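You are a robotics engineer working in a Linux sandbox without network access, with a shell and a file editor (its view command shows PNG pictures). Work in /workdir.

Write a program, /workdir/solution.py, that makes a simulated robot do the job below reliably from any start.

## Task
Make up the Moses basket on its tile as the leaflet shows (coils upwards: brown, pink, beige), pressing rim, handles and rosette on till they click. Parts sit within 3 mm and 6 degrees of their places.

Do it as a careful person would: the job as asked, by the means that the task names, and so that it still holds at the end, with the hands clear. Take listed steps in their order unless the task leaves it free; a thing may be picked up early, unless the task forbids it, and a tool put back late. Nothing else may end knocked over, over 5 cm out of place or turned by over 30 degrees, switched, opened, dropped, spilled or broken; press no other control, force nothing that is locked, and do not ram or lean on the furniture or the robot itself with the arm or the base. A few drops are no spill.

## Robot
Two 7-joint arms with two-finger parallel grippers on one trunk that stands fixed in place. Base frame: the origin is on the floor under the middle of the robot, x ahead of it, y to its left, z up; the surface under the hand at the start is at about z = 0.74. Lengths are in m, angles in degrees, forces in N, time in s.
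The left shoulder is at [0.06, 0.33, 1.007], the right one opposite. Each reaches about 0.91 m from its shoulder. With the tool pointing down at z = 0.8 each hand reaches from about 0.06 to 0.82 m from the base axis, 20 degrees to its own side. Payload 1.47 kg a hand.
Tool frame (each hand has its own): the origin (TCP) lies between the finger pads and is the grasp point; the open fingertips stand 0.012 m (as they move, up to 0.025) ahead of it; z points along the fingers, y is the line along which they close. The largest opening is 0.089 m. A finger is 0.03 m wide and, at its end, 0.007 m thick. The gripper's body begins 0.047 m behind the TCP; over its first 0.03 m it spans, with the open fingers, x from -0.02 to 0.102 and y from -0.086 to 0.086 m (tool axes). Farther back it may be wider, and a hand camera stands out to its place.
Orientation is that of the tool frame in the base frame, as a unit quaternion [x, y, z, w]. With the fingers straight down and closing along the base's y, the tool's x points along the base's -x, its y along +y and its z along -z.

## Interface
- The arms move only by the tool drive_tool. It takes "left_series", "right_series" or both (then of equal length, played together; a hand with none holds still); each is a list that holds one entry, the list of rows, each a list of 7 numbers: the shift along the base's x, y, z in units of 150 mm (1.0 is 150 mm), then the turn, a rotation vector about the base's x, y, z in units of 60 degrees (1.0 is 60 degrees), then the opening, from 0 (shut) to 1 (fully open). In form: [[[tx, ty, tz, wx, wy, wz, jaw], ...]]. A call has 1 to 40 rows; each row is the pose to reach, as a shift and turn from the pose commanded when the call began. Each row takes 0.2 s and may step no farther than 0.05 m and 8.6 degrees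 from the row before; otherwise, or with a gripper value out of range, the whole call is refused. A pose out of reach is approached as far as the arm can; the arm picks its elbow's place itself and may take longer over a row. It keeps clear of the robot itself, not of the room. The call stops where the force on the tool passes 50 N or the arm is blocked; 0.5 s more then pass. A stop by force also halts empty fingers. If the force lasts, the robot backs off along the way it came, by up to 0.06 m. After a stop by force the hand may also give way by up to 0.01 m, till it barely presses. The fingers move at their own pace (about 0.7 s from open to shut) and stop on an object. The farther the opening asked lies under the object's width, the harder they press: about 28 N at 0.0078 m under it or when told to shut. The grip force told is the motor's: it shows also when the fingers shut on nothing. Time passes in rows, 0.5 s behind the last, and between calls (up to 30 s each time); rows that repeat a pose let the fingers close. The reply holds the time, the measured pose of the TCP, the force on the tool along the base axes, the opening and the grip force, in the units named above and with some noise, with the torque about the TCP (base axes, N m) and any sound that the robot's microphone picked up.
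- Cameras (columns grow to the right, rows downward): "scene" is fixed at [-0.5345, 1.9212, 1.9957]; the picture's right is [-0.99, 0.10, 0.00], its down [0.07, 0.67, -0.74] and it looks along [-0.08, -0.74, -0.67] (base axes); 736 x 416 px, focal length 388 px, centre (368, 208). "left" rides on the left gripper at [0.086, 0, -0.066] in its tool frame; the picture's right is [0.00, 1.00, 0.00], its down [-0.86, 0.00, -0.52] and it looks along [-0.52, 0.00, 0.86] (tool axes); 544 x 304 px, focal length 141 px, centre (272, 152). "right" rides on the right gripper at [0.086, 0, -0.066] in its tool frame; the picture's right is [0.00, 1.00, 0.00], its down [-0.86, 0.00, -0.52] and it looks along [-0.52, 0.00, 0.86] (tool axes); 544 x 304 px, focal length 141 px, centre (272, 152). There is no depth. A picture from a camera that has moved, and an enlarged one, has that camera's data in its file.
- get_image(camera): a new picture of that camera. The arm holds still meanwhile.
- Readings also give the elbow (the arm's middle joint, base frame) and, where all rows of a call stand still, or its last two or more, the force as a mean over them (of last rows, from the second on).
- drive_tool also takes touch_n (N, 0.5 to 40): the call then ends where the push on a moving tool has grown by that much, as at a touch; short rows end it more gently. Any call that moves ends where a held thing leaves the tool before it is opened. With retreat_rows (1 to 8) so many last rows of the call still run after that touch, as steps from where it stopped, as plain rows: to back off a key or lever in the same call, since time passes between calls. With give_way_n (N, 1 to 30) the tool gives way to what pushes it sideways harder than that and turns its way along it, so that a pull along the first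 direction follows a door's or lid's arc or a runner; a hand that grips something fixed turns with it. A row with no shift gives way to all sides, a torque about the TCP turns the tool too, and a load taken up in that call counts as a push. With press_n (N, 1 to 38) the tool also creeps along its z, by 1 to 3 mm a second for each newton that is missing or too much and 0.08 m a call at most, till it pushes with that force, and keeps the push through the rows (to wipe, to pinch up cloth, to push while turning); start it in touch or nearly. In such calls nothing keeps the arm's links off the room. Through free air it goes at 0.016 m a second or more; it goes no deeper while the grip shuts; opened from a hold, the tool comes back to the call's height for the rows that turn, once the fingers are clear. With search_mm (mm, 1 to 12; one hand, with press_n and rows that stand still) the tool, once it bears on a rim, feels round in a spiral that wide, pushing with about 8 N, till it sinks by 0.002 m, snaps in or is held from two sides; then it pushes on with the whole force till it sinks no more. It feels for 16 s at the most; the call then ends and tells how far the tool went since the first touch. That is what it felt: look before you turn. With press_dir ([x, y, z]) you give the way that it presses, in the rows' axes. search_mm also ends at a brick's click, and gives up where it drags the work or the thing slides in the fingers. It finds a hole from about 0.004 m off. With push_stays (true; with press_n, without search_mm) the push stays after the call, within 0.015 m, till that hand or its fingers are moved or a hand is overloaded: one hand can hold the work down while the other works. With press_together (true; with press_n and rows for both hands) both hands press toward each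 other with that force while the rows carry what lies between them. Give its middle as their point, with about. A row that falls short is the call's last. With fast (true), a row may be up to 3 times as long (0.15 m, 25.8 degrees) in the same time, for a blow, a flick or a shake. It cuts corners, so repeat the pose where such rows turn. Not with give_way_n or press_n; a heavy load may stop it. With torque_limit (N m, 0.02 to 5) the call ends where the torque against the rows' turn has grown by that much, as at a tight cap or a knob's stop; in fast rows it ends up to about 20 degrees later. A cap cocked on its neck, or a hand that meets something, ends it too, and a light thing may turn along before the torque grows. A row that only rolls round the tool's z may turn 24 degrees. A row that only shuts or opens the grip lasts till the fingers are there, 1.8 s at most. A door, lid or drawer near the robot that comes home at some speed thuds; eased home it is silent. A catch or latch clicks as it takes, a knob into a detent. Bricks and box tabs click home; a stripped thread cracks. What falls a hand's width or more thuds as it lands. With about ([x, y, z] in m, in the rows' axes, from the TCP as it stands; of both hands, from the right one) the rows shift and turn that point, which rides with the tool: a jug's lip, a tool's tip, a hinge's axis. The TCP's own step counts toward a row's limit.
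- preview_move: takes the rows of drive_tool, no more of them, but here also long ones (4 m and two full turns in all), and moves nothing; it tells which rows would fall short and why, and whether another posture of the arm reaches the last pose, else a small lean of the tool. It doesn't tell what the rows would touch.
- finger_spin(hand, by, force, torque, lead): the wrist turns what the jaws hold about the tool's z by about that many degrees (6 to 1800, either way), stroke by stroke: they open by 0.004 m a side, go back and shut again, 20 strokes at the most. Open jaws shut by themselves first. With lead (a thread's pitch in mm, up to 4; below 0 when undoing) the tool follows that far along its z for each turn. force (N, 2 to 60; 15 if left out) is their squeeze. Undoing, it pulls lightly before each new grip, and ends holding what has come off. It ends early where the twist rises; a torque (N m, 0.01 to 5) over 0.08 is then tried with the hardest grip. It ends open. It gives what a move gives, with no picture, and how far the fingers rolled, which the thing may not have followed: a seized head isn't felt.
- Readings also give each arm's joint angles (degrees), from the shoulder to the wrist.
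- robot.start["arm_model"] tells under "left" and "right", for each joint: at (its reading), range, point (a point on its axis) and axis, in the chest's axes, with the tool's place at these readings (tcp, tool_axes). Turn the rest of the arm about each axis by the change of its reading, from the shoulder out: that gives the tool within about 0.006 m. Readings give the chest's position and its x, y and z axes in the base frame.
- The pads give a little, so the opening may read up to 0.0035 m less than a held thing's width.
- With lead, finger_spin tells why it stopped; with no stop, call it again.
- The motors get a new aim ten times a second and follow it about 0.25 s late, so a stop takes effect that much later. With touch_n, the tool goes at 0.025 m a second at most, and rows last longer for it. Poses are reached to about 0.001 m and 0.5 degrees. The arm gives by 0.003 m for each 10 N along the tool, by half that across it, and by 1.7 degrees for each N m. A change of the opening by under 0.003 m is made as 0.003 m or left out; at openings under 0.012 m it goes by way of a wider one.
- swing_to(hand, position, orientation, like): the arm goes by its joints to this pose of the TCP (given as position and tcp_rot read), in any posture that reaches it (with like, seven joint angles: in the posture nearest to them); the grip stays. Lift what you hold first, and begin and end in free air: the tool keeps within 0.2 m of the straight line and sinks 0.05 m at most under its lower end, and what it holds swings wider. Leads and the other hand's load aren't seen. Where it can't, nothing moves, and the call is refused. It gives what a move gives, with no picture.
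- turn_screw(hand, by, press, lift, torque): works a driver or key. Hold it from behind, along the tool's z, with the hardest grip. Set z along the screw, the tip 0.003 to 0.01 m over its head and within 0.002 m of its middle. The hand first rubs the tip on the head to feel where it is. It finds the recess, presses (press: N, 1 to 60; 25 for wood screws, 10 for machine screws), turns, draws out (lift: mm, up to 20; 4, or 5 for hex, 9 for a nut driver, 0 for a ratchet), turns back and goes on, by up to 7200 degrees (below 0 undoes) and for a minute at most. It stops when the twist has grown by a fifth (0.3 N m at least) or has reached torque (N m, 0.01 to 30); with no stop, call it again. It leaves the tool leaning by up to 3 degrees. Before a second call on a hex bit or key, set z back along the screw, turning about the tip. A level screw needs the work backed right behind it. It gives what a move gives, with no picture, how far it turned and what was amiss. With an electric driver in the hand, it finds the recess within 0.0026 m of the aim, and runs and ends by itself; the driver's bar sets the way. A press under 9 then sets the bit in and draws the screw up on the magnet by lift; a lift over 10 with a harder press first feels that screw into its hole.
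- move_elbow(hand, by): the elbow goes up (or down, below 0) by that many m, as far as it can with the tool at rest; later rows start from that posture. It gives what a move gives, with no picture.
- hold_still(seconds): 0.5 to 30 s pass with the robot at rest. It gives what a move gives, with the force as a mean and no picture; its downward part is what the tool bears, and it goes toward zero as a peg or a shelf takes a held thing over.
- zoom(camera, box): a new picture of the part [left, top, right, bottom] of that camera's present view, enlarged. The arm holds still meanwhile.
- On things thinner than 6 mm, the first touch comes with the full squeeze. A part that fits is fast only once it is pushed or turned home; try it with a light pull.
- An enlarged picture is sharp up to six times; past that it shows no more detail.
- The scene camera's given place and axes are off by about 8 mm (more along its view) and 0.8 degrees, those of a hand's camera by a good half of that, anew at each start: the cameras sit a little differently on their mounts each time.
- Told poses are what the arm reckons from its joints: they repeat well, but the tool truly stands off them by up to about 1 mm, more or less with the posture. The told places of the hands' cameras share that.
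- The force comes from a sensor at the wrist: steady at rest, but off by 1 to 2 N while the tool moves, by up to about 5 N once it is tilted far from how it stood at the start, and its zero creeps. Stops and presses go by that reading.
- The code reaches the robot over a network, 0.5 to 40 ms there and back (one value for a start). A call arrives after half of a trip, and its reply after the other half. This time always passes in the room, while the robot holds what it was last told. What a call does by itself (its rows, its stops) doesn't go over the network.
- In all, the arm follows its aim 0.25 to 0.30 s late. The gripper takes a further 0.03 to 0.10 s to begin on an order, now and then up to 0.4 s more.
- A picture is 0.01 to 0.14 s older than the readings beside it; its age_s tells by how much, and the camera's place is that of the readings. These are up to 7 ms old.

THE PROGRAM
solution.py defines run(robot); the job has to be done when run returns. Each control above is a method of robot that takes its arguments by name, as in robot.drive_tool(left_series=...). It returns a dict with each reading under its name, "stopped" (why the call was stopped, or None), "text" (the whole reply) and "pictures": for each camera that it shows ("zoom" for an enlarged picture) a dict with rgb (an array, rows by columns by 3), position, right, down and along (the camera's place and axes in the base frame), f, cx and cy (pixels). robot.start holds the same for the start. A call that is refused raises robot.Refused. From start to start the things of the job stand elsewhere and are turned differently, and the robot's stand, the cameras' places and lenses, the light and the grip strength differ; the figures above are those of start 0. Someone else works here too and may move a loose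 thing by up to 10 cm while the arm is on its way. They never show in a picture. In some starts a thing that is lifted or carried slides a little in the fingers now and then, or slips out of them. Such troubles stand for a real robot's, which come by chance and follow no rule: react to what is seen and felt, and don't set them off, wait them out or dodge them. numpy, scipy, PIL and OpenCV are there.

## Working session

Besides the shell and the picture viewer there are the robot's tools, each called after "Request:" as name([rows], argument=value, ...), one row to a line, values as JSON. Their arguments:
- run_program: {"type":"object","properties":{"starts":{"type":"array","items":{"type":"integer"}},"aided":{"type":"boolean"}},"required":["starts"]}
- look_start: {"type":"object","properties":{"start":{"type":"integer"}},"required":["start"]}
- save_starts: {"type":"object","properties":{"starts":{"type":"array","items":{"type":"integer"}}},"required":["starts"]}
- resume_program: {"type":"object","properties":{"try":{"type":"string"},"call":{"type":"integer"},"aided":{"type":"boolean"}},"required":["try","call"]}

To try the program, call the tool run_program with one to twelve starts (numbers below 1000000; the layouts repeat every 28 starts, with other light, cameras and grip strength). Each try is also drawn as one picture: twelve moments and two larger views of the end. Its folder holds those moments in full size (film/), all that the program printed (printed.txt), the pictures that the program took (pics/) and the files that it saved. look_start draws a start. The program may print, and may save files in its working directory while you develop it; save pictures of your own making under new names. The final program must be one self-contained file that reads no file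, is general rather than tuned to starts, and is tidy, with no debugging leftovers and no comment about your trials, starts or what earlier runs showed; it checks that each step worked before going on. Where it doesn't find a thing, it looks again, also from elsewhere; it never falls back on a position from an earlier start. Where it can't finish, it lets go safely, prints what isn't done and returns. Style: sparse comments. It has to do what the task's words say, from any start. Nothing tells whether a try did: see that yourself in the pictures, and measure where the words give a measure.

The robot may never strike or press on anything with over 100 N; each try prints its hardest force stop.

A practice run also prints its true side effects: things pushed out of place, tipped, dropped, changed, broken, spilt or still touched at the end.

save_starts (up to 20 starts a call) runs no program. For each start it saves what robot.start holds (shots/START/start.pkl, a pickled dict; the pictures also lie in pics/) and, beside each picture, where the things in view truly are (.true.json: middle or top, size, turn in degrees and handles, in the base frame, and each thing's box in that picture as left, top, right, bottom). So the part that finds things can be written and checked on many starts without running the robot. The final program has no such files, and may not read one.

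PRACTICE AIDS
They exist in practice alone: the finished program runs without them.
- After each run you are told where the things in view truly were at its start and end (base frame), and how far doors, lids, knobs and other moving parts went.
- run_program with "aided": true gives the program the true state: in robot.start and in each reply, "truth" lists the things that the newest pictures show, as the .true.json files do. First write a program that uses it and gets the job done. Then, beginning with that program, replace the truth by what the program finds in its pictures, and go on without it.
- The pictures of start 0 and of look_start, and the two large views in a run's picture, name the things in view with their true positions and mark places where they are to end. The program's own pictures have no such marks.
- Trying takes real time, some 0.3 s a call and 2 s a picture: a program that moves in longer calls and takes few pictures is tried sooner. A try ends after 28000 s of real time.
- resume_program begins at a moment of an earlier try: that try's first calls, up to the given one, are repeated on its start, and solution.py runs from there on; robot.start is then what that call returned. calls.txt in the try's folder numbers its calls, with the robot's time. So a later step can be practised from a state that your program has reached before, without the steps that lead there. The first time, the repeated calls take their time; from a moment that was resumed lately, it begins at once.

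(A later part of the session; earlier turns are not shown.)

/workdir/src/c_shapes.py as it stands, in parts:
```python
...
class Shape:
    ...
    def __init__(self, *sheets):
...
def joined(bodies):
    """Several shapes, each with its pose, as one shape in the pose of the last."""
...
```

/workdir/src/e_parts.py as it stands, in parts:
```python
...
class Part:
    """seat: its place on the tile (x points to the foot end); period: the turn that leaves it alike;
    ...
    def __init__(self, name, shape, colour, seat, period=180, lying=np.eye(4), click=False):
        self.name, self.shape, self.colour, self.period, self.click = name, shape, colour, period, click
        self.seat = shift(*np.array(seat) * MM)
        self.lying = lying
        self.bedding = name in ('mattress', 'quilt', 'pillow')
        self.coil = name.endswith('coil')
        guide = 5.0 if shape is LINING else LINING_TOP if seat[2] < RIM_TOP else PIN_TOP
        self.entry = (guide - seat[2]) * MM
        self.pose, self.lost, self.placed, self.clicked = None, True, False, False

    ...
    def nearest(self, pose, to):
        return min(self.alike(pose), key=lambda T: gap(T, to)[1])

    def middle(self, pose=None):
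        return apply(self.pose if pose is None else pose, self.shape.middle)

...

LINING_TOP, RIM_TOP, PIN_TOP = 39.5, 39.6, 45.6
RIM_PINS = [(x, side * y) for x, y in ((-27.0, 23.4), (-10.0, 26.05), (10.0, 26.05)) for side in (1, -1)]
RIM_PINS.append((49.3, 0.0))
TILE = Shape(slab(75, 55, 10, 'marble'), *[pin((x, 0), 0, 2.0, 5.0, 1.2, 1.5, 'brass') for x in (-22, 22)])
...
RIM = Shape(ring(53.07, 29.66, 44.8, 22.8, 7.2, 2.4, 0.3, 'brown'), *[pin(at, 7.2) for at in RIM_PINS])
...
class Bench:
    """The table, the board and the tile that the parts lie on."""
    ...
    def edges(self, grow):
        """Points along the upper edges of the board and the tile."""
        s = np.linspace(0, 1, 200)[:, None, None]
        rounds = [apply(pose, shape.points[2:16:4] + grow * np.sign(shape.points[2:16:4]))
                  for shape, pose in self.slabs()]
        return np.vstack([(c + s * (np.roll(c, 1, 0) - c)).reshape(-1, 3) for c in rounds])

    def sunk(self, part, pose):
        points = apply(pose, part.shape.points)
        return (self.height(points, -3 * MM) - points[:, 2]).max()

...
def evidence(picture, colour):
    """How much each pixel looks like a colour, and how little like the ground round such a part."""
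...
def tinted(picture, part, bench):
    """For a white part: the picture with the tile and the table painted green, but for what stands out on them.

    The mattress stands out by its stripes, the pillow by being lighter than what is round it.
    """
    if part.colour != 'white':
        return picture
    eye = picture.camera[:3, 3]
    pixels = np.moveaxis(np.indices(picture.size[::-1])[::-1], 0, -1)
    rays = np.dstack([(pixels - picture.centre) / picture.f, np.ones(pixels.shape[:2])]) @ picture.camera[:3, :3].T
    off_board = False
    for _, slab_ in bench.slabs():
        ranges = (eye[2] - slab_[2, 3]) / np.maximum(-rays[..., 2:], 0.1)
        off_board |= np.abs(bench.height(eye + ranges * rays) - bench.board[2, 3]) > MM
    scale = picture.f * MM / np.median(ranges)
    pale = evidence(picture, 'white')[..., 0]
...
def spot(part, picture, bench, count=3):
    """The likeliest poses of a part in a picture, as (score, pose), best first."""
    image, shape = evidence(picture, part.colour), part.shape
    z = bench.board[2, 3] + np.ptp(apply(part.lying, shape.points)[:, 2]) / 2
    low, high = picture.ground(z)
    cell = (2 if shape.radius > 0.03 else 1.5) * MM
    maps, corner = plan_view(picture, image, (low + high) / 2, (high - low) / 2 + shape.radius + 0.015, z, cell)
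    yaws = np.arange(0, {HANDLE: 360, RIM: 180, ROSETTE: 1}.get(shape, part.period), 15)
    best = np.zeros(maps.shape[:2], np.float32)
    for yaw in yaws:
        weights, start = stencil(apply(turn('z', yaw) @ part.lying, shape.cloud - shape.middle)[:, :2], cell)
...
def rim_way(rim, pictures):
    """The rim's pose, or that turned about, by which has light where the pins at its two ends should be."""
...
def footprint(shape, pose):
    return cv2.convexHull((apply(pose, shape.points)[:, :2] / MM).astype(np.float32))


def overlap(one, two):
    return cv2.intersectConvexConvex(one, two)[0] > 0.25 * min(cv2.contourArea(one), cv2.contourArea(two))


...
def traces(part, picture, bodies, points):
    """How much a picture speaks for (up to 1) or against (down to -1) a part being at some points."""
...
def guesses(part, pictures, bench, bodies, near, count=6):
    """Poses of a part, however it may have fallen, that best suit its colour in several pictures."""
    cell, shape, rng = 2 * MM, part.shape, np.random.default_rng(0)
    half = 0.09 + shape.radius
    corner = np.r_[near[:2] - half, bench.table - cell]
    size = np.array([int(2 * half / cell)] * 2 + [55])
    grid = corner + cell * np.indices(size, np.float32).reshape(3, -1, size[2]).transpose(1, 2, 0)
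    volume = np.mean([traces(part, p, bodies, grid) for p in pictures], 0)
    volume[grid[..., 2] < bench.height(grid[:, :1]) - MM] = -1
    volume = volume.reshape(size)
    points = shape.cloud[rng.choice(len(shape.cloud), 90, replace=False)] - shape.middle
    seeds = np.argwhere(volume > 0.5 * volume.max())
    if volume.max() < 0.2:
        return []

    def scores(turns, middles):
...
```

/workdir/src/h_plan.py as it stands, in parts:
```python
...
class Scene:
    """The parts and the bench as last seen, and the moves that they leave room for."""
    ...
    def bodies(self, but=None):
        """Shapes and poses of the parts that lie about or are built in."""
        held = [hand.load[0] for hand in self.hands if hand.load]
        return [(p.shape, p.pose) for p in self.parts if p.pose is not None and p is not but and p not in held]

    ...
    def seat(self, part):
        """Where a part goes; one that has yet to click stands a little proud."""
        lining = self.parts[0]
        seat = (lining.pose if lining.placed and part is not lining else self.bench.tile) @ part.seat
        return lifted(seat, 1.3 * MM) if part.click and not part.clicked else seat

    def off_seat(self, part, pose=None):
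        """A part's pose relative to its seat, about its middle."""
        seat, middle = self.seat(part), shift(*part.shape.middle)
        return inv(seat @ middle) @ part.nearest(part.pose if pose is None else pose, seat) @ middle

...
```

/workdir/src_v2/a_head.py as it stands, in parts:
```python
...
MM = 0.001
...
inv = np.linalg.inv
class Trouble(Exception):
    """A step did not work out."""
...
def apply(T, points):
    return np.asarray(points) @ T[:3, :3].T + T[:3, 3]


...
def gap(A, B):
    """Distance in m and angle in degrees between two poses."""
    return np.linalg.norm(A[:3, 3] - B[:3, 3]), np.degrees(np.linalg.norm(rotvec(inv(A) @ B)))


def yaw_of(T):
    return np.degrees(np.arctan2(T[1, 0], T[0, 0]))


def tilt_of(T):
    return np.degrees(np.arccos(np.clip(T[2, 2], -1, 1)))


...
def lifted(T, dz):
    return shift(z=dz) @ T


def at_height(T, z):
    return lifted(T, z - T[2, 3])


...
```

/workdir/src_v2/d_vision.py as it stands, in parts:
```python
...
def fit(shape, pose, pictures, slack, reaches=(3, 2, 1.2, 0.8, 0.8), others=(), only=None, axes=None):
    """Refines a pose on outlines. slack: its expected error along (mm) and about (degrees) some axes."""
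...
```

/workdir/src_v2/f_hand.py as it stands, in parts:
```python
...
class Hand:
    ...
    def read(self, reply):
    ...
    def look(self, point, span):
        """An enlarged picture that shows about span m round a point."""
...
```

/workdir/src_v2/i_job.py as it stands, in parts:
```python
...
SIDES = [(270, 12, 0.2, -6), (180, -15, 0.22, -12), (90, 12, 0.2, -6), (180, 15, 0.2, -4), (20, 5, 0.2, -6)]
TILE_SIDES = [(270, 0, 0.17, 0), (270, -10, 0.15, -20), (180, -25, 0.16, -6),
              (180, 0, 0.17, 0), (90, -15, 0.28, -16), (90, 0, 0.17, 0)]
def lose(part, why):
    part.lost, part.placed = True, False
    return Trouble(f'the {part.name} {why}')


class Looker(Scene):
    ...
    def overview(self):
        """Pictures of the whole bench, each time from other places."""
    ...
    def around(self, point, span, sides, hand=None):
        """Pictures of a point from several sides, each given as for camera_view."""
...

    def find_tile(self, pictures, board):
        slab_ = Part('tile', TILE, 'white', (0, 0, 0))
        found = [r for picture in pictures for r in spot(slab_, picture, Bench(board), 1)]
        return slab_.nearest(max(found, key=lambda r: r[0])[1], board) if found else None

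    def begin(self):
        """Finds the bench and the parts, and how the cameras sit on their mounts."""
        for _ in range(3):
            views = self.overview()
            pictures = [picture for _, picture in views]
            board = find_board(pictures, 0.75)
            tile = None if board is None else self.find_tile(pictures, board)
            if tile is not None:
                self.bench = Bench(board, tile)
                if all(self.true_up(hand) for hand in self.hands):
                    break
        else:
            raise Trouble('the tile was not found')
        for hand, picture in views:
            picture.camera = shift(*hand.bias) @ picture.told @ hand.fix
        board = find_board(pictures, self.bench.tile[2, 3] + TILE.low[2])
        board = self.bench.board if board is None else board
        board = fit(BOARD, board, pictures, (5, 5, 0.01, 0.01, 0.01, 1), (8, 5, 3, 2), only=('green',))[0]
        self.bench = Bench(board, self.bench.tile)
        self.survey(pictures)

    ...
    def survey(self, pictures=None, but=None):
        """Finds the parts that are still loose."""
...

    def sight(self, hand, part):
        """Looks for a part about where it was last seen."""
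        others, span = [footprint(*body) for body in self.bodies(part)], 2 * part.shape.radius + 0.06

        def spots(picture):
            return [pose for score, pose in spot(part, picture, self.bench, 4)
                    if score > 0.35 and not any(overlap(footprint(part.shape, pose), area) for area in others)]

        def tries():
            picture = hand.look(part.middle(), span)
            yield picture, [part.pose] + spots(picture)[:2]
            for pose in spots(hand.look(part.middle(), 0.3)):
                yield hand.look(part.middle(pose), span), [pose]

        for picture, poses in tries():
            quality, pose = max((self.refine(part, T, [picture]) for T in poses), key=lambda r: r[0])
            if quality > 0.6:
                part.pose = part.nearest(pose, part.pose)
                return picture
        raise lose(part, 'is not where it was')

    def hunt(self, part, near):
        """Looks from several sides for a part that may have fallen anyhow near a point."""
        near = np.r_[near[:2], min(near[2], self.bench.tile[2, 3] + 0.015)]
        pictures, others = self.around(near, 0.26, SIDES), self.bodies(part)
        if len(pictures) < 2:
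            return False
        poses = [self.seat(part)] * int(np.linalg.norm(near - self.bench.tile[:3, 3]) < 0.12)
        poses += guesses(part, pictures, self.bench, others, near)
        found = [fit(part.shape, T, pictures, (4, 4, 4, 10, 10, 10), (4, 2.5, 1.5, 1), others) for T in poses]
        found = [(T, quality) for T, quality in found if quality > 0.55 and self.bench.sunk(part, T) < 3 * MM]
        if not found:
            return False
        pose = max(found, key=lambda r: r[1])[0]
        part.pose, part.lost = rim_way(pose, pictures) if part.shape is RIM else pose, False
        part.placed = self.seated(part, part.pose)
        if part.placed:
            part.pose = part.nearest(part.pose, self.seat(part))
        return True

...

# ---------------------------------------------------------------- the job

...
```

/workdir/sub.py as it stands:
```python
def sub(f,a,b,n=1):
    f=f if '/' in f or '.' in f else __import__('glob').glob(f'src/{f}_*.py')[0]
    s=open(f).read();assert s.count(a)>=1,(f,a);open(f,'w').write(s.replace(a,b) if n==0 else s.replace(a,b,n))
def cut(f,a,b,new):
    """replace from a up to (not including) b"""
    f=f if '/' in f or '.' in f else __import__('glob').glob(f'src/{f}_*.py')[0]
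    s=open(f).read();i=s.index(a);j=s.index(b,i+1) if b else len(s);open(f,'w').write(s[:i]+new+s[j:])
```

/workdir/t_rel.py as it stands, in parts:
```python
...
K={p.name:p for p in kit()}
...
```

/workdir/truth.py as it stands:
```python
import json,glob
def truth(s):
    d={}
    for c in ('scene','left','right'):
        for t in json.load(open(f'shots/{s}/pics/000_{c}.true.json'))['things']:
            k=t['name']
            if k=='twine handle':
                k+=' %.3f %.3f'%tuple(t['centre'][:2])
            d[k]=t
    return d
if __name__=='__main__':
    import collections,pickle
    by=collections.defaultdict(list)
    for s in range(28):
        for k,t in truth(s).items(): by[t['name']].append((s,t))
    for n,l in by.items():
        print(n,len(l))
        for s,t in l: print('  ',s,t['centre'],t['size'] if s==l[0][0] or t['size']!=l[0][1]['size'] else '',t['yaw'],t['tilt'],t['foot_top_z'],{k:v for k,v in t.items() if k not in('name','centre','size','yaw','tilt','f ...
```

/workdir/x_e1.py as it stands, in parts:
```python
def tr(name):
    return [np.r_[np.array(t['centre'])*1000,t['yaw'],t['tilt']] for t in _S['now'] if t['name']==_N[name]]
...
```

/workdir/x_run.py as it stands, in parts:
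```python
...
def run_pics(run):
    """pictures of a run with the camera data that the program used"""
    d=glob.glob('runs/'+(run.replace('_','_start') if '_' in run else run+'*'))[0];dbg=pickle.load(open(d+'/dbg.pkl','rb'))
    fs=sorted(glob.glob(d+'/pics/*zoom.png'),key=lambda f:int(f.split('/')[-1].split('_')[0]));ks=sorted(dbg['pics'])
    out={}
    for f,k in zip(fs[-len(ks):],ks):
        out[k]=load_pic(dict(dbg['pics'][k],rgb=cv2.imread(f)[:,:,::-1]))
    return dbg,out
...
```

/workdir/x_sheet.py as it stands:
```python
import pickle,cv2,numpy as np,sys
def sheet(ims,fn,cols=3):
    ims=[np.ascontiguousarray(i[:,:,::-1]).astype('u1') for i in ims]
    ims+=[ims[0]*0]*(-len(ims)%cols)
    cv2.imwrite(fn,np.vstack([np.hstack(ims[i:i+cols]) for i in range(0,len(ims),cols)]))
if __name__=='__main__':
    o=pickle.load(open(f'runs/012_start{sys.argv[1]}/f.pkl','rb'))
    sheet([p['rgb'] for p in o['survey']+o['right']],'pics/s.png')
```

```bash
cd /workdir && cat t_guess.py x_run.py t_white.py t_plan.py | head -150; cat mkr.py; cat ss.sh st.sh lq.sh tr.sh; ls runs | tail -30
```

```text
from x_run import *
dbg,P=run_pics('025_3');ks=sorted(P);print(ks[:25])
bench=Bench(*dbg['bench']);pics=[P[k] for k in ks[9:15]]
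for p in pics:p.camera=p.told@dbg['fix']['right']
parts=kit();tr=truth(3)
for part in parts:
    k=[k for k in tr if k.startswith(N[part.name])]
    if not k:continue
    c=np.array(tr[k[0]]['centre'])
    if np.linalg.norm(c-bench.tile[:3,3])>.17:continue
    t=time.time();g=guesses(part,pics,bench,[],c+.02);t1=time.time()-t
    f=[fit(part.shape,T,pics,(4,4,4,10,10,10),(4,2.5,1.5,1)) for T in g]
    print(part.name,c*1000,tr[k[0]]['yaw'],'%.1f %.1f s'%(t1,time.time()-t))
    for T,(F,q) in zip(g,f):print('   ',part.middle(T)*1000,'%.0f %.0f'%(yaw_of(T),tilt_of(T)),'->',part.middle(F)*1000,'%.0f %.0f q%.2f'%(yaw_of(F),tilt_of(F),q))
from x_lib import *
import json
def run_pics(run):
    """pictures of a run with the camera data that the program used"""
    d=glob.glob('runs/'+(run.replace('_','_start') if '_' in run else run+'*'))[0];dbg=pickle.load(open(d+'/dbg.pkl','rb'))
    fs=sorted(glob.glob(d+'/pics/*zoom.png'),key=lambda f:int(f.split('/')[-1].split('_')[0]));ks=sorted(dbg['pics'])
    out={}
    for f,k in zip(fs[-len(ks):],ks):
        out[k]=load_pic(dict(dbg['pics'][k],rgb=cv2.imread(f)[:,:,::-1]))
    return dbg,out
def overlay(items,p,scale=1.5):
    im=cv2.resize(p.rgb[:,:,::-1].astype('u1'),None,fx=scale,fy=scale,interpolation=cv2.INTER_CUBIC)
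    for i,(sh,T) in enumerate(items):
        m=match(sh,T,p,1*MM,items[:i]+items[i+1:])
        if m:
            for u in p.project(apply(T,m['points'])):cv2.circle(im,tuple(np.round((u+.5)*scale-.5).astype(int).tolist()),0,(0,255,255),-1)
    return im
def grid(ims,cols=2,fn='pics/t.png'):
    ims=list(ims);ims+=[ims[0]*0]*(-len(ims)%cols)
    cv2.imwrite(fn,np.vstack([np.hstack(ims[i:i+cols]) for i in range(0,len(ims),cols)]))
from x_run import *
d,P=run_pics('027_14');K={p.name:p for p in kit()}
def cues(p):
    sh=tone(cv2.GaussianBlur(p.rgb,(0,0),0.6),1.0)-p.cast;light=sh[...,0];pale=evidence(p,'white')[...,0]
    pale=cv2.erode((pale>.8).astype(np.float32),np.ones((3,3)))
    def mean(a,s):return cv2.GaussianBlur(a*pale,(0,0),s)/(cv2.GaussianBlur(pale,(0,0),s)+1e-3)
    top=mean(light,1.5)-mean(light,12)
    warm=sh[...,1]-sh[...,2]
    fine=mean(warm,.7)-mean(warm,2.5);fl=light-mean(light,2)
    return pale*ramp(top,0,.16),pale*ramp(np.sqrt(np.maximum(mean(fine*fl,3),0)),0,.04),pale*ramp(np.sqrt(mean(fl*fl,3)),0,.1)
ims=[]
for h in d['hunts']:
    part=K[h['part']];t=h['true'];T=level(*t[:3]/1000,t[3])@shift(*-part.shape.middle)
    for Ts in [T@shift(*part.shape.middle)@turn(a,s*(t[4]%180))@shift(*-part.shape.middle) for a in 'xy' for s in (1,-1)][:4 if t[4]%180 else 1]:
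        R,q=fit(part.shape,Ts,[P[k] for k in h['pics']],(4,4,4,10,10,10),(4,2.5,1.5,1));print(h['part'],(part.middle(R)*1000-t[:3]).round(1),round(wrap(yaw_of(R)-t[3],180)),round(tilt_of(R)),t[4],round(q,2))
    p=P[h['pics'][1]];u=np.round(p.project(t[:3]/1000)).astype(int)
    for im in (p.rgb[:,:,::-1],)+tuple(np.dstack([c*255]*3) for c in cues(p)):
        ims.append(np.pad(im,((200,200),(200,200),(0,0)))[u[1]+100:u[1]+300,u[0]+70:u[0]+330].astype('u1'))
grid(ims,4)
from x_lib import *
exec(''.join(open(f).read() for f in sorted(glob.glob('/workdir/src/[f-h]*.py'))))
class R: pass
def scene(s):
    r=R();r.start=pickle.load(open(f'shots/{s}/start.pkl','rb'));tr=truth(s);c=tr['small marble tile']['centre']
    sc=Scene([Hand(r,'right'),Hand(r,'left')])
    bx=.085
    sc.bench=Bench(level(c[0]+bx,c[1],.749,-90),level(c[0],c[1],.759,-90));tr=dict(tr)
    for p in sc.parts:
        k=[k for k in tr if k.startswith(N[p.name])]
        if k:
            t=tr.pop(k[0]);p.pose=sc.bench.rest(p,np.array(t['centre'][:2]),t['yaw']);p.tt=t['tilt']
    return sc
if __name__=='__main__':
  for s in map(int,sys.argv[1:]):
    sc=scene(s);out=[];t=time.time()
    for p in sc.parts:
        if p.pose is not None:
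            w=sc.plan(p)
            out.append(p.name[:5]+':'+('NONE(%.2f %.2f t%.0f/%d)'%(*p.pose[:2,3],tilt_of(p.pose),p.tt) if w is None else w[0].side[0].upper()+('' if w[3] else '~%d/%.0f'%(w[2].pitch,w[2].width*1000))))
        p.pose=sc.seat(p);p.placed=True
    print(s,' '.join(out),'%.0fs'%(time.time()-t),flush=True)
"""python mkr.py TRY CALL [number of parts] [experiment file]: solution.py that resumes from a checkpoint"""
import sys,glob,pickle,base64,os
os.system('./mk.sh')
d=pickle.load(open(glob.glob('runs/'+(sys.argv[1].replace('_','_start') if '_' in sys.argv[1] else sys.argv[1]+'*')+'/dbg.pkl')[0],'rb'));c=int(sys.argv[2])
with open('solution.py','a') as f:
    f.write('\nRESUME=(%d,%r,%d)\n'%(c,base64.b64encode(d['checks'][c]),int(sys.argv[3]) if len(sys.argv)>3 else 99))
    if len(sys.argv)>4:f.write(open(sys.argv[4]).read())
#!/bin/bash
# ss.sh RUN: steps and notes only
./lq.sh $1 $2 | grep "== step\|NOTE\|HUNT\|TRUE\| plan \|STOP" | grep -v "TRUE \(first\|second\) handle\|NOTE reach" 
#!/bin/bash
# st.sh RUN FROM TO [width]: quiet log between call numbers
./lq.sh $1 $4 | awk -v a=$2 -v b=$3 '{if(match($0,/#[0-9]+/)){n=substr($0,RSTART+1,RLENGTH-1)+0} if(n>=a&&n<=b)print}' | grep -v "TRUE \(first\|second\) handle" 
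#!/bin/bash
# lq.sh RUN: log without the uneventful moves
./lg.sh $1 $2 | grep -v "drive . [0-9]* \(t[0-9.]* \)\?\[.*F \[ *-\?0\.[0-9]* *-\?0\.[0-9]* *-\?0\.[0-9]* *\] op [0-9.]*/[0-9.]* *$" | grep -v "^ *File\|^ *~\|^ *\^\|hold_"
#!/bin/bash
# tr.sh BATCH: troubles per start
for d in runs/$1_start*; do echo "${d##*_}: $(grep -h 'NOTE TROUBLE' $d/log.txt | sed 's/  NOTE TROUBLE \(the \)\?//' | uniq -c | tr -s ' ' | tr '\n' ';' | cut -c1-${2:-330}) $(grep -h '^END\|Error' $d/log.txt | tr '\n' ' ')"; done
024_start1
024_start10
024_start11
024_start2
024_start3
024_start5
024_start6
025_start0
025_start1
025_start11
025_start12
025_start13
025_start14
025_start2
025_start3
025_start5
025_start6
026_start0
026_start1
026_start12
026_start14
026_start2
026_start25
026_start3
026_start4
026_start5
026_start7
026_start8
026_start9
027_start14
```

```bash
cd /workdir && cat > x_ed.py <<'EOF'
from sub import *
sub('e',"self.entry = (guide - seat[2]) * MM","self.entry = (guide - seat[2]) * MM - click * PROUD")
sub('e',"LINING_TOP, RIM_TOP, PIN_TOP = 39.5, 39.6, 45.6","LINING_TOP, RIM_TOP, PIN_TOP = 39.5, 39.6, 45.6\nPROUD = 1.3 * MM")
sub('h',"lifted(seat, 1.3 * MM) if part.click","lifted(seat, PROUD) if part.click")
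sub('e',"    if part.colour != 'white':\n        return picture\n    eye","    if part.colour != 'white' or not part.bedding:\n        return picture\n    eye")
sub('e',"image, shape = evidence(picture, part.colour), part.shape","image, shape = evidence(tinted(picture, part, bench), part.colour), part.shape")
sub('e',"traces(part, p, bodies, grid) for p in pictures","traces(part, tinted(p, part, bench), bodies, grid) for p in pictures")
sub('i',"TILE_SIDES = [","CLOSE_SIDES = [(270, 0, 0.15, 0), (180, -25, 0.16, -6), (90, 0, 0.15, 0), (180, 10, 0.15, 0)]\nABOVE = [(180, -31, 0.17, 0)]\nTILE_SIDES = [")
cut('i',"    def find_tile(","    def begin(",'''    def find_tile(self, pictures, board):
        """Of the white patches on the board, the one that has the tile's edges."""
        slab_, found = Part('tile', TILE, 'white', (0, 0, 0)), [(0.15, None)]
        for picture in pictures:
            for score, pose in spot(slab_, picture, Bench(board), 1):
                quality = fit(TILE, pose, [picture], (5, 5, 5, 0.01, 0.01, 5), (8, 5, 3, 2), only=('marble',))[1]
                found.append((score * quality, slab_.nearest(pose, board)))
        return max(found, key=lambda r: r[0])[1]

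''')
cut('i',"    def hunt(","# ---------------------------------------------------------------- the job",'''    def locate(self, part, pictures, near):
        """The pose that several pictures give a part that may have fallen anyhow near a point, or None."""
        others = self.bodies(part)
        poses = guesses(part, pictures, self.bench, others, near)
        poses += [pose for picture in pictures[:2] for pose in self.spots(part, picture)[:1]]
        found = [fit(part.shape, T, pictures, (4, 4, 4, 10, 10, 10), (4, 2.5, 1.5, 1), others) for T in poses]
        found = [(T, quality) for T, quality in found if self.bench.sunk(part, T) < 3 * MM]
        if np.linalg.norm(near - self.bench.tile[:3, 3]) < 0.12:
            pose, quality = self.on_seat(part, pictures)
            found += [(pose, quality + 0.1)]
        pose, quality = max(found + [(None, 0.55)], key=lambda r: r[1])
        return rim_way(pose, pictures) if part.shape is RIM and pose is not None else pose

    def hunt(self, part, near):
        """Looks for a part from several sides round a point, and for a small one again from close by."""
        near = np.r_[near[:2], min(near[2], self.bench.tile[2, 3] + 0.015)]
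        pictures = self.around(near, 0.26, SIDES)
        if len(pictures) < 2:
            return False
        if np.linalg.norm(near - self.bench.tile[:3, 3]) < 0.06:
            self.check_tile(pictures)
        pose = self.locate(part, pictures, near)
        if pose is not None and part.shape.radius < 0.02:
            pictures = self.around(part.middle(pose), 0.09, CLOSE_SIDES)
            pose = self.locate(part, pictures, part.middle(pose)) if len(pictures) > 1 else pose
        if pose is None:
            return False
        part.pose, part.lost = part.nearest(pose, self.seat(part)), False
        part.placed = self.seated(part, pose)
        part.clicked &= part.placed
        if part.placed and not part.bedding:
            part.pose = self.seat(part)
        return True

    def on_seat(self, part, pictures):
        """Pose and quality of a part's outline, if it is taken to lie level at the height of its seat."""
        return fit(part.shape, self.seat(part), pictures, (2, 2, 0.02, 0.05, 0.05, 3), others=self.bodies(part))

    def seated(self, part, pose):
        distance, angle = gap(self.off_seat(part, pose), np.eye(4))
        return (distance < 8 * MM and angle < 25 and tilt_of(pose) < 5) if part.bedding else distance < 3 * MM and angle < 6

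    def find(self, part):
        """Looks for a lost part where it was, then all over the bench, then at the basket."""
        if part.pose is not None and self.hunt(part, part.middle()):
            return
        self.survey()
        if not (part.pose is not None and self.hunt(part, part.middle())
                or self.hunt(part, self.bench.tile[:3, 3])):
            raise lose(part, 'was not found')

    def carry_along(self, motion):
        self.bench.tile = motion @ self.bench.tile
        for part in self.parts:
            if part.placed:
                part.pose = motion @ part.pose

    def follow(self, hand):
        """Measures anew, with this hand's camera, what the next part goes on; tells whether it is there."""
        built = self.built()
        others = [(hand.load[0].shape, hand.pose @ hand.load[1])] if hand.load else []
        if len(built) >= 5:
            (shape, pose), others = joined(built[:5]), others + built[5:]
        else:
            (shape, pose), others = built[-1] if built else (TILE, self.bench.tile), others + built[:-1]
        picture = hand.look(apply(pose, shape.middle), 0.14 if built else 0.22)
        seen, quality = fit(shape, pose, [picture], (2, 2, 0.01, 0.01, 0.01, 2), others=others,
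                            only=None if built else ('marble',))
        if quality > 0.45:
            self.carry_along(seen @ inv(pose))
        return quality > 0.45

    def check_tile(self, pictures):
        """Measures the tile anew, with the basket on it; tells whether it is there."""
        tile, quality = fit(TILE, self.bench.tile, pictures, (5, 5, 0.01, 0.01, 0.01, 5), (8, 4, 2, 1, 0.8),
                            self.built(), ('marble',))
        if quality > 0.6 and gap(tile, self.bench.tile)[0] + 0.001 * gap(tile, self.bench.tile)[1] > 2 * MM:
            self.carry_along(tile @ inv(self.bench.tile))
        return quality > 0.6

    def find_basket(self):
        """Looks for the tile where it was, else all over the bench, and sees whether the lining is still on it."""
        close = self.around(self.bench.tile[:3, 3], 0.2, SIDES[:3])
        if not self.check_tile(close):
            tile = self.find_tile([picture for _, picture in self.overview()], self.bench.board)
            if tile is not None:
                self.carry_along(at_height(tile, self.bench.tile[2, 3]) @ inv(self.bench.tile))
            close = self.around(self.bench.tile[:3, 3], 0.2, SIDES[:3])
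            if not self.check_tile(close):
                raise Trouble('the tile was not found')
        if len(self.built()) == 1 and self.on_seat(self.parts[0], close)[1] < 0.4:
            lose(self.parts[0], 'has come off')


''')
cut('i',"    def sight(","        def tries():",'''    def spots(self, part, picture):
        """Where a picture shows something like a part lying flat, apart from the other parts."""
        others = [footprint(*body) for body in self.bodies(part)]
        return [pose for score, pose in spot(part, picture, self.bench, 4)
                if score > 0.35 and not any(overlap(footprint(part.shape, pose), area) for area in others)]

    def sight(self, hand, part):
        """Looks for a part about where it was last seen."""
        span = 2 * part.shape.radius + 0.06

''')
sub('i',"[part.pose] + spots(picture)[:2]","[part.pose] + self.spots(part, picture)[:2]")
sub('i',"for pose in spots(hand.look(","for pose in self.spots(part, hand.look(")
EOF
python x_ed.py && cat x_lib.py && cat > t_hunt.py <<'EOF'
"""offline re-run of the saved hunts: python t_hunt.py RUN..."""
from x_run import *
exec(''.join(open(f).read() for f in sorted(glob.glob('/workdir/src/[f-i]*.py'))))
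def setup(h):
    j=Looker.__new__(Looker);Scene.__init__(j,[]);j.bench=Bench(*h['bench']);K={p.name:p for p in j.parts}
    for n,T in h['others']:K[n].pose=T;K[n].placed=n in h['placed']
    return j,K[h['part']]
if __name__=='__main__':
  for run in sys.argv[1:]:
    d,P=run_pics(run.split(':')[0])
    for i,h in enumerate(d['hunts'] or []):
        if ':' in run and str(i) not in run.split(':')[1].split(','):continue
        j,part=setup(h);pics=[P[k] for k in h['pics']][:5]
        if len(pics)<2:continue
        near=np.r_[h['near'][:2],min(h['near'][2],j.bench.tile[2,3]+.015)];t=time.time()
        T=j.locate(part,pics,near);tr=h['true']
        print(run,i,part.name,'near',(near*1000).round(),'true',tr,'->',None if T is None else ((part.middle(T)*1000-(0 if tr is None else tr[:3])).round(1),round(yaw_of(T)),round(tilt_of(T)),j.seated(part,T)),'was',h['found'] is not False,'%.0fs'%(time.time()-t),flush=True)
EOF
(timeout 550 python t_hunt.py 027_14 026_3 026_7 026_5 026_14 > /tmp/h1.txt 2>&1 &) ; timeout 550 python t_hunt.py 026_1 026_12 026_25 026_8 > /tmp/h2.txt 2>&1; sleep 20; cat /tmp/h1.txt /tmp/h2.txt
```

```text
import glob,pickle,sys,time
exec(''.join(open(f).read() for f in sorted(glob.glob('/workdir/src/[a-e]*.py'))))
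np.set_printoptions(precision=2,suppress=True,linewidth=170)
from truth import truth
from x_sheet import sheet
def load_pic(d):
    p=Picture.__new__(Picture);p.__dict__.update(d);p.rgb=p.rgb.astype(np.float32);return p
def load_pic(d,cast=np.zeros(3)):
    p=Picture.__new__(Picture);p.__dict__.update(d);p.rgb=p.rgb.astype(np.float32)
    if 'cast' not in d:p.cast=colour_cast(p.rgb,cast)
    return p
N={'lining':'hessian lining','brown coil':'brown twine coil','pink coil':'pink twine coil','beige coil':'beige twine coil','rim':'pinned rim','mattress':'oval mattress','quilt':'gingham quilt','pillow':'tiny pillow','hood':'gingham hood','first handle':'twine handle','second handle':'twine handle','rosette':'ribbon rosette'}
027_14 0 pillow near [551.   0. 774.] true [549.   2. 766. -49.  30.] -> None was False 4s
027_14 1 pillow near [431. -30. 774.] true [447. -54. 745. 127. 180.] -> None was False 4s
027_14 2 mattress near [551. -60. 774.] true [552. -61. 772.  95.   7.] -> None was False 4s
027_14 3 mattress near [421.  70. 774.] true [421.  72. 749.  97.   0.] -> None was False 4s
026_3 0 brown coil near [543. -62. 774.] true [ 526. -113.  762.  -89.   10.] -> (array([0.9, 0.7, 0.3]), 91, 10, np.False_) was True 5s
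026_3 1 lining near [551. -29. 759.] true [550. -29. 778.  91.   0.] -> None was True 4s
026_3 2 rim near [552. -26. 774.] true [550. -30. 799. -91.   0.] -> (array([ 1.3,  0.8, -0.2]), -91, 0, np.True_) was True 4s
026_3 3 lining near [551. -29. 759.] true [550. -30. 778.  90.   0.] -> None was True 4s
026_3 4 rim near [471. -10. 774.] true [497.  36. 763. -90.  11.] -> (array([1.6, 1.3, 0.2]), -90, 11, np.False_) was True 5s
026_3 5 rim near [552. -26. 774.] true [550. -29. 799. -91.   0.] -> (array([ 1.5,  0.2, -0.6]), -91, 1, np.True_) was True 4s
026_3 6 mattress near [679. -60. 772.] true [679. -63. 758. -90.   0.] -> (array([1.1, 0.6, 1.2]), 90, 1, np.False_) was False 4s
026_3 7 mattress near [679. -63. 759.] true [679. -63. 758. -90.   0.] -> (array([1. , 0.5, 1. ]), 90, 1, np.False_) was True 4s
026_3 8 mattress near [551. -26. 772.] true [550. -28. 785. -92.  21.] -> None was False 2s
026_3 9 mattress near [511.  10. 769.] true [550. -28. 785. -92.  21.] -> None was False 2s
026_3 10 mattress near [551. -26. 759.] true [550. -28. 785. -92.  21.] -> None was False 4s
026_3 11 mattress near [511.  10. 769.] true [550. -28. 785. -92.  21.] -> None was False 2s
026_3 12 mattress near [571.  41. 768.] true [550. -28. 785. -92.  21.] -> None was False 4s
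026_3 13 mattress near [551. -26. 759.] true [550. -28. 785. -92.  21.] -> None was False 2s
026_3 14 mattress near [571.  41. 768.] true [550. -28. 785. -92.  21.] -> None was False 4s
026_3 15 mattress near [530.  38. 769.] true [550. -28. 785. -92.  21.] -> None was False 5s
026_3 16 mattress near [551. -26. 759.] true [550. -28. 785. -92.  21.] -> None was False 2s
026_3 17 mattress near [530.  38. 769.] true [550. -28. 785. -92.  21.] -> None was False 2s
026_3 18 mattress near [531.  39. 769.] true [550. -28. 785. -92.  21.] -> None was False 4s
026_3 19 mattress near [551. -26. 759.] true [550. -28. 785. -92.  21.] -> None was False 2s
026_3 20 mattress near [531.  39. 769.] true [550. -28. 785. -92.  21.] -> None was False 3s
026_3 21 mattress near [570.  43. 768.] true [550. -28. 785. -92.  21.] -> None was False 5s
026_3 22 mattress near [551. -26. 759.] true [550. -28. 785. -92.  21.] -> None was False 2s
026_3 23 mattress near [570.  43. 768.] true [550. -28. 785. -92.  21.] -> None was False 5s
026_3 24 mattress near [510. -71. 769.] true [550. -28. 785. -92.  21.] -> None was False 2s
026_3 25 mattress near [551. -26. 759.] true [550. -28. 785. -92.  21.] -> None was False 2s
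026_3 26 mattress near [510. -71. 769.] true [550. -28. 785. -92.  21.] -> None was False 2s
026_3 27 mattress near [579.  39. 768.] true [550. -28. 785. -92.  21.] -> None was False 5s
026_3 28 mattress near [551. -26. 759.] true [550. -28. 785. -92.  21.] -> None was False 4s
026_7 0 lining near [536. 245. 775.] true [535. 269. 770. -74.   0.] -> None was False 4s
026_7 1 lining near [535. 268. 769.] true [535. 269. 770. -74.   0.] -> (array([-0.4, -0.4, -2.8]), 107, 1, np.False_) was True 4s
026_7 2 lining near [536. 246. 775.] true [535. 268. 770. -74.   1.] -> None was False 4s
026_7 3 lining near [535. 267. 769.] true [535. 268. 770. -74.   1.] -> None was False 4s
026_7 4 lining near [550.  19. 760.] true [535. 268. 770. -74.   1.] -> None was False 5s
026_7 5 lining near [535. 267. 769.] true [535. 268. 770. -74.   1.] -> None was False 4s
026_7 6 lining near [534. 267. 769.] true [535. 268. 770. -74.   1.] -> (array([-0.4, -0.2, -2.5]), 107, 1, np.False_) was True 4s
026_7 7 lining near [538. 211. 775.] true [ 536.  230.  774. -102.    5.] -> (array([-0.9,  0. , -2. ]), 78, 4, np.False_) was True 4s
026_7 8 lining near [540. 163. 775.] true [ 534.  190.  768. -129.    0.] -> None was False 4s
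026_7 9 lining near [534. 189. 769.] true [ 534.  190.  768. -129.    0.] -> None was False 4s
026_7 10 lining near [550.  19. 760.] true [ 534.  190.  768. -129.    0.] -> None was False 4s
026_7 11 lining near [534. 189. 769.] true [ 534.  190.  768. -129.    0.] -> None was False 4s
026_7 12 lining near [534. 189. 769.] true [ 534.  190.  768. -129.    0.] -> None was False 4s
026_7 13 lining near [550.  19. 760.] true [ 534.  190.  768. -129.    0.] -> None was False 4s
026_7 14 lining near [534. 189. 769.] true [ 534.  190.  768. -129.    0.] -> None was False 4s
026_7 15 lining near [533. 189. 769.] true [ 534.  190.  768. -129.    0.] -> None was False 4s
026_7 16 lining near [550.  19. 760.] true [ 534.  190.  768. -129.    0.] -> None was False 4s
026_7 17 lining near [533. 189. 769.] true [ 534.  190.  768. -129.    0.] -> None was False 4s
026_7 18 lining near [533. 189. 769.] true [ 534.  190.  768. -129.    0.] -> None was False 4s
026_7 19 lining near [550.  19. 760.] true [ 534.  190.  768. -129.    0.] -> (array([-0.9,  1.5, -1.3]), 49, 1, np.False_) was False 4s
026_7 20 lining near [533. 189. 769.] true [ 534.  190.  768. -129.    0.] -> None was False 4s
026_7 21 lining near [533. 189. 769.] true [ 534.  190.  768. -129.    0.] -> None was False 4s
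026_7 22 lining near [550.  19. 760.] true [ 534.  190.  768. -129.    0.] -> None was False 4s
026_5 0 lining near [600. -79. 759.] true [600. -79. 778. -90.   0.] -> None was True 4s
026_5 1 rim near [600. -77. 774.] true [600. -79. 799. -91.   0.] -> (array([-0.9,  0.2, -0.3]), -91, 1, np.True_) was True 4s
026_14 0 first handle near [ 537. -347.  771.] true [ 537. -346.  752.  107.   97.] -> (array([ 0.6, -0.5,  0.5]), 106, 102, np.False_) was True 4s
026_14 1 first handle near [ 537. -347.  774.] true [ 537. -346.  752.  107.   97.] -> (array([ 0.5, -0.4,  0.6]), 106, 102, np.False_) was True 4s
026_14 2 first handle near [ 535. -346.  774.] true [ 534. -344.  752.  109.   97.] -> (array([ 0.6, -0.2,  0.6]), 108, 102, np.False_) was True 4s
026_14 3 first handle near [ 540. -345.  770.] true [ 541. -345.  752.   94.   97.] -> (array([0.6, 0.5, 0.5]), 93, 101, np.False_) was True 4s
026_1 0 pink coil near [ 599. -131.  774.] true [ 600. -131.  790.   91.    8.] -> (array([-0.9, -0.3, -0.5]), 91, 8, np.False_) was True 3s
026_1 1 pink coil near [ 599. -131.  774.] true [ 600. -131.  790.  -89.    8.] -> (array([-1. , -0.3, -0.5]), 91, 8, np.False_) was True 3s
026_1 2 lining near [ 440. -151.  759.] true [ 441. -141.  759.   89.    0.] -> (array([-1.1, -0.9, -0. ]), 90, 2, np.False_) was False 5s
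026_1 3 lining near [ 444. -147.  759.] true [ 441. -141.  759.   89.    0.] -> (array([-1.2, -0.8,  0.3]), 90, 2, np.False_) was False 4s
026_1 4 lining near [ 599. -131.  759.] true [ 441. -141.  759.   89.    0.] -> (array([-1. , -1.3,  0.7]), 90, 1, np.False_) was False 4s
026_1 5 lining near [ 444. -147.  759.] true [ 441. -141.  759.   89.    0.] -> (array([-1.1, -0.8,  0.2]), 90, 3, np.False_) was False 4s
026_1 6 lining near [ 445. -146.  759.] true [ 441. -141.  759.   89.    0.] -> (array([-1.1, -0.6, -0.1]), 90, 2, np.False_) was False 4s
026_1 7 lining near [ 599. -131.  759.] true [ 441. -141.  759.   89.    0.] -> (array([-1. , -1.3,  0.6]), 89, 1, np.False_) was False 4s
026_1 8 lining near [ 445. -146.  759.] true [ 441. -141.  759.   89.    0.] -> (array([-1. , -0.6,  0.1]), 90, 2, np.False_) was False 4s
026_1 9 lining near [ 440. -141.  759.] true [ 441. -141.  759.   89.    0.] -> (array([-1. , -0.9,  0.2]), 90, 2, np.False_) was False 4s
026_1 10 lining near [ 599. -131.  759.] true [ 441. -141.  759.   89.    0.] -> (array([-1.1, -1.3,  0.3]), 90, 1, np.False_) was False 4s
026_1 11 lining near [ 440. -141.  759.] true [ 441. -141.  759.   89.    0.] -> (array([-0.9, -0.7,  0.4]), 90, 2, np.False_) was False 4s
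026_1 12 lining near [ 442. -150.  759.] true [ 441. -141.  759.   89.    0.] -> (array([-1.1, -0.6,  0.1]), 90, 2, np.False_) was False 5s
026_1 13 lining near [ 599. -131.  759.] true [ 441. -141.  759.   89.    0.] -> (array([-1.2, -1.3,  0.5]), 90, 1, np.False_) was False 4s
026_1 14 lining near [ 442. -150.  759.] true [ 441. -141.  759.   89.    0.] -> (array([-1.2, -0.9,  0.3]), 90, 2, np.False_) was False 5s
026_1 15 lining near [ 439. -141.  759.] true [ 441. -141.  759.   89.    0.] -> (array([-1. , -0.8,  0.2]), 90, 2, np.False_) was False 4s
026_1 16 lining near [ 599. -131.  759.] true [ 441. -141.  759.   89.    0.] -> (array([-1. , -1.1,  0.5]), 89, 0, np.False_) was False 4s
026_1 17 lining near [ 439. -141.  759.] true [ 441. -141.  759.   89.    0.] -> (array([-1.1, -0.7,  0.3]), 90, 2, np.False_) was False 5s
026_1 18 lining near [ 444. -147.  759.] true [ 441. -141.  759.   89.    0.] -> (array([-1.2, -0.8,  0.1]), 90, 1, np.False_) was False 4s
026_1 19 lining near [ 599. -131.  759.] true [ 441. -141.  759.   89.    0.] -> (array([-1. , -1.3,  0.6]), 90, 1, np.False_) was False 4s
026_1 20 lining near [ 444. -147.  759.] true [ 441. -141.  759.   89.    0.] -> (array([-1. , -0.6,  0.3]), 90, 2, np.False_) was False 5s
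026_1 21 lining near [ 445. -147.  759.] true [ 441. -141.  759.   89.    0.] -> None was False 4s
026_1 22 lining near [ 599. -131.  759.] true [ 441. -141.  759.   89.    0.] -> (array([-1.3, -1.1,  0.2]), 90, 1, np.False_) was False 4s
026_1 23 lining near [ 445. -147.  759.] true [ 441. -141.  759.   89.    0.] -> (array([-1.1, -0.7,  0.2]), 90, 2, np.False_) was False 4s
026_1 24 lining near [ 440. -141.  759.] true [ 441. -141.  759.   89.    0.] -> (array([-1. , -0.9, -0. ]), 90, 1, np.False_) was False 4s
026_1 25 lining near [ 599. -131.  759.] true [ 441. -141.  759.   89.    0.] -> (array([-1. , -1.3,  0.7]), 90, 1, np.False_) was False 4s
026_12 0 pink coil near [583. 160. 774.] true [656. 188. 753. -90.   0.] -> (array([ 1.2, -1.4, -0.1]), 90, 1, np.False_) was True 3s
026_12 1 pink coil near [601.  18. 774.] true [600.  19. 791.  90.   9.] -> (array([ 0.9, -1. , -1.3]), 90, 9, np.False_) was True 3s
026_12 2 lining near [441. -20. 760.] true [440. -19. 759. -90.   0.] -> None was False 4s
026_12 3 lining near [444. -16. 760.] true [440. -19. 759. -90.   0.] -> (array([ 1.1, -1.7,  0.4]), 91, 2, np.False_) was False 4s
026_12 4 lining near [600.  19. 759.] true [440. -19. 759. -90.   0.] -> (array([-0. , -1.5, -0.5]), 91, 1, np.False_) was False 4s
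026_12 5 lining near [444. -16. 760.] true [440. -19. 759. -90.   0.] -> None was False 4s
026_12 6 lining near [447. -14. 760.] true [440. -19. 759. -90.   0.] -> None was False 5s
026_12 7 lining near [600.  19. 759.] true [440. -19. 759. -90.   0.] -> (array([-0.4, -1.7, -1. ]), 90, 0, np.False_) was False 4s
026_12 8 lining near [447. -14. 760.] true [440. -19. 759. -90.   0.] -> None was False 5s
026_12 9 lining near [447. -17. 760.] true [440. -19. 759. -90.   0.] -> None was False 5s
026_12 10 lining near [600.  19. 759.] true [440. -19. 759. -90.   0.] -> (array([-0.4, -1.8, -0.8]), 90, 1, np.False_) was False 5s
026_12 11 lining near [447. -17. 760.] true [440. -19. 759. -90.   0.] -> None was False 5s
026_12 12 lining near [443. -19. 760.] true [440. -19. 759. -90.   0.] -> None was False 4s
026_12 13 lining near [600.  19. 759.] true [440. -19. 759. -90.   0.] -> (array([-0.8, -1.9, -1.4]), 90, 1, np.False_) was False 4s
026_12 14 lining near [443. -19. 760.] true [440. -19. 759. -90.   0.] -> None was False 4s
026_12 15 lining near [440. -22. 760.] true [440. -19. 759. -90.   0.] -> (array([ 1.2, -1.5,  0.2]), 91, 2, np.False_) was False 5s
026_12 16 lining near [600.  19. 759.] true [440. -19. 759. -90.   0.] -> (array([-0.9, -2.1, -1.4]), 90, 1, np.False_) was False 4s
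026_12 17 lining near [440. -22. 760.] true [440. -19. 759. -90.   0.] -> (array([ 1.1, -1.5,  0.2]), 91, 2, np.False_) was False 4s
026_12 18 lining near [445. -14. 760.] true [440. -19. 759. -90.   0.] -> None was False 4s
026_12 19 lining near [600.  19. 759.] true [440. -19. 759. -90.   0.] -> (array([ 0.1, -1.3, -0.8]), 91, 1, np.False_) was False 5s
026_12 20 lining near [445. -14. 760.] true [440. -19. 759. -90.   0.] -> None was False 5s
026_12 21 lining near [445. -14. 760.] true [440. -19. 759. -90.   0.] -> None was False 5s
026_12 22 lining near [600.  19. 759.] true [440. -19. 759. -90.   0.] -> (array([-0.2, -1.6, -0.8]), 90, 1, np.False_) was False 4s
026_12 23 lining near [445. -14. 760.] true [440. -19. 759. -90.   0.] -> None was False 5s
026_12 24 lining near [440. -21. 760.] true [440. -19. 759. -90.   0.] -> (array([ 1.3, -1.6,  0.4]), 90, 1, np.False_) was False 5s
026_12 25 lining near [600.  19. 759.] true [440. -19. 759. -90.   0.] -> (array([-0.7, -1.9, -1.1]), 90, 1, np.False_) was False 4s
026_25 0 brown coil near [ 549. -129.  768.] true [ 550. -130.  790.  -90.    8.] -> (array([-0.2,  0.2,  0.5]), 90, 8, np.False_) was True 4s
026_25 1 lining near [ 549. -130.  775.] true [ 549. -130.  778.   90.    0.] -> (array([0.2, 0.4, 0.1]), 91, 5, np.True_) was True 4s
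026_25 2 brown coil near [ 549. -130.  760.] true [ 549. -129.  768.  -90.    0.] -> (array([-0.2, -0.3, -0.5]), -90, 5, np.True_) was True 4s
026_25 3 lining near [ 558. -273.  767.] true [ 557. -279.  768.   87.    0.] -> None was False 4s
026_25 4 lining near [ 559. -280.  769.] true [ 557. -279.  768.   87.    0.] -> None was False 4s
026_25 5 lining near [ 549. -129.  760.] true [ 557. -279.  768.   87.    0.] -> (array([ 0.7, -0. ,  0.6]), 88, 0, np.False_) was False 5s
026_25 6 lining near [ 559. -280.  769.] true [ 557. -279.  768.   87.    0.] -> None was False 4s
026_25 7 lining near [ 555. -279.  769.] true [ 557. -279.  768.   87.    0.] -> None was False 4s
026_25 8 lining near [ 549. -129.  760.] true [ 557. -279.  768.   87.    0.] -> (array([ 0.6, -0.1,  0.6]), 88, 1, np.False_) was False 5s
026_25 9 lining near [ 555. -279.  769.] true [ 557. -279.  768.   87.    0.] -> None was False 4s
026_25 10 lining near [ 557. -279.  769.] true [ 557. -279.  768.   87.    0.] -> None was False 4s
026_25 11 lining near [ 549. -129.  760.] true [ 557. -279.  768.   87.    0.] -> (array([ 0.7, -0.3,  0.5]), 88, 1, np.False_) was False 5s
026_25 12 lining near [ 557. -279.  769.] true [ 557. -279.  768.   87.    0.] -> None was False 4s
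026_25 13 lining near [ 557. -279.  769.] true [ 557. -279.  768.   87.    0.] -> (array([0.2, 0.7, 0.7]), 88, 2, np.False_) was False 4s
026_25 14 lining near [ 549. -129.  760.] true [ 557. -279.  768.   87.    0.] -> (array([ 0.7, -0.2,  0.3]), 88, 1, np.False_) was False 5s
026_25 15 lining near [ 557. -279.  769.] true [ 557. -279.  768.   87.    0.] -> None was False 4s
026_25 16 lining near [ 556. -280.  769.] true [ 557. -279.  768.   87.    0.] -> (array([0.3, 0.7, 0.3]), 87, 2, np.False_) was False 4s
026_25 17 lining near [ 549. -129.  760.] true [ 557. -279.  768.   87.    0.] -> (array([0.6, 0.2, 0.7]), 88, 1, np.False_) was False 5s
026_25 18 lining near [ 556. -280.  769.] true [ 557. -279.  768.   87.    0.] -> (array([0.3, 0.7, 0.4]), 88, 2, np.False_) was False 4s
026_25 19 lining near [ 558. -281.  769.] true [ 557. -279.  768.   87.    0.] -> None was False 4s
026_25 20 lining near [ 549. -129.  760.] true [ 557. -279.  768.   87.    0.] -> (array([ 0.7, -0.2,  0.7]), 88, 1, np.False_) was False 5s
026_8 0 lining near [ 607. -204.  769.] true [ 600. -181.  778.  -90.    0.] -> None was False 4s
026_8 1 lining near [ 591. -194.  769.] true [ 600. -181.  778.  -90.    0.] -> None was False 5s
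026_8 2 lining near [466. 101. 759.] true [ 600. -181.  778.  -90.    0.] -> None was False 4s
026_8 3 lining near [ 591. -194.  769.] true [ 600. -181.  778.  -90.    0.] -> None was False 5s
026_8 4 lining near [ 597. -190.  769.] true [ 600. -181.  778.  -90.    0.] -> None was False 5s
026_8 5 lining near [466. 101. 759.] true [ 600. -181.  778.  -90.    0.] -> None was False 4s
026_8 6 lining near [ 597. -190.  769.] true [ 600. -181.  778.  -90.    0.] -> None was False 5s
026_8 7 lining near [ 608. -201.  769.] true [ 600. -181.  778.  -90.    0.] -> None was False 5s
026_8 8 lining near [466. 101. 759.] true [ 600. -181.  778.  -90.    0.] -> None was False 4s
026_8 9 lining near [ 608. -201.  769.] true [ 600. -181.  778.  -90.    0.] -> None was False 4s
026_8 10 lining near [ 590. -193.  769.] true [ 600. -181.  778.  -90.    0.] -> None was False 4s
026_8 11 lining near [466. 101. 759.] true [ 600. -181.  778.  -90.    0.] -> None was False 4s
026_8 12 lining near [ 590. -193.  769.] true [ 600. -181.  778.  -90.    0.] -> None was False 4s
026_8 13 lining near [ 601. -188.  769.] true [ 600. -181.  778.  -90.    0.] -> None was False 5s
026_8 14 lining near [466. 101. 759.] true [ 600. -181.  778.  -90.    0.] -> None was False 4s
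026_8 15 lining near [ 601. -188.  769.] true [ 600. -181.  778.  -90.    0.] -> None was False 4s
026_8 16 lining near [ 590. -193.  769.] true [ 600. -181.  778.  -90.    0.] -> None was False 5s
026_8 17 lining near [466. 101. 759.] true [ 600. -181.  778.  -90.    0.] -> None was False 4s
026_8 18 lining near [ 590. -193.  769.] true [ 600. -181.  778.  -90.    0.] -> None was False 5s
026_8 19 lining near [ 599. -182.  769.] true [ 600. -181.  778.  -90.    0.] -> None was False 4s
026_8 20 lining near [466. 101. 759.] true [ 600. -181.  778.  -90.    0.] -> None was False 4s
026_8 21 lining near [ 599. -182.  769.] true [ 600. -181.  778.  -90.    0.] -> None was False 5s
026_8 22 lining near [ 608. -202.  769.] true [ 600. -181.  778.  -90.    0.] -> None was False 4s
026_8 23 lining near [466. 101. 759.] true [ 600. -181.  778.  -90.    0.] -> None was False 4s
```

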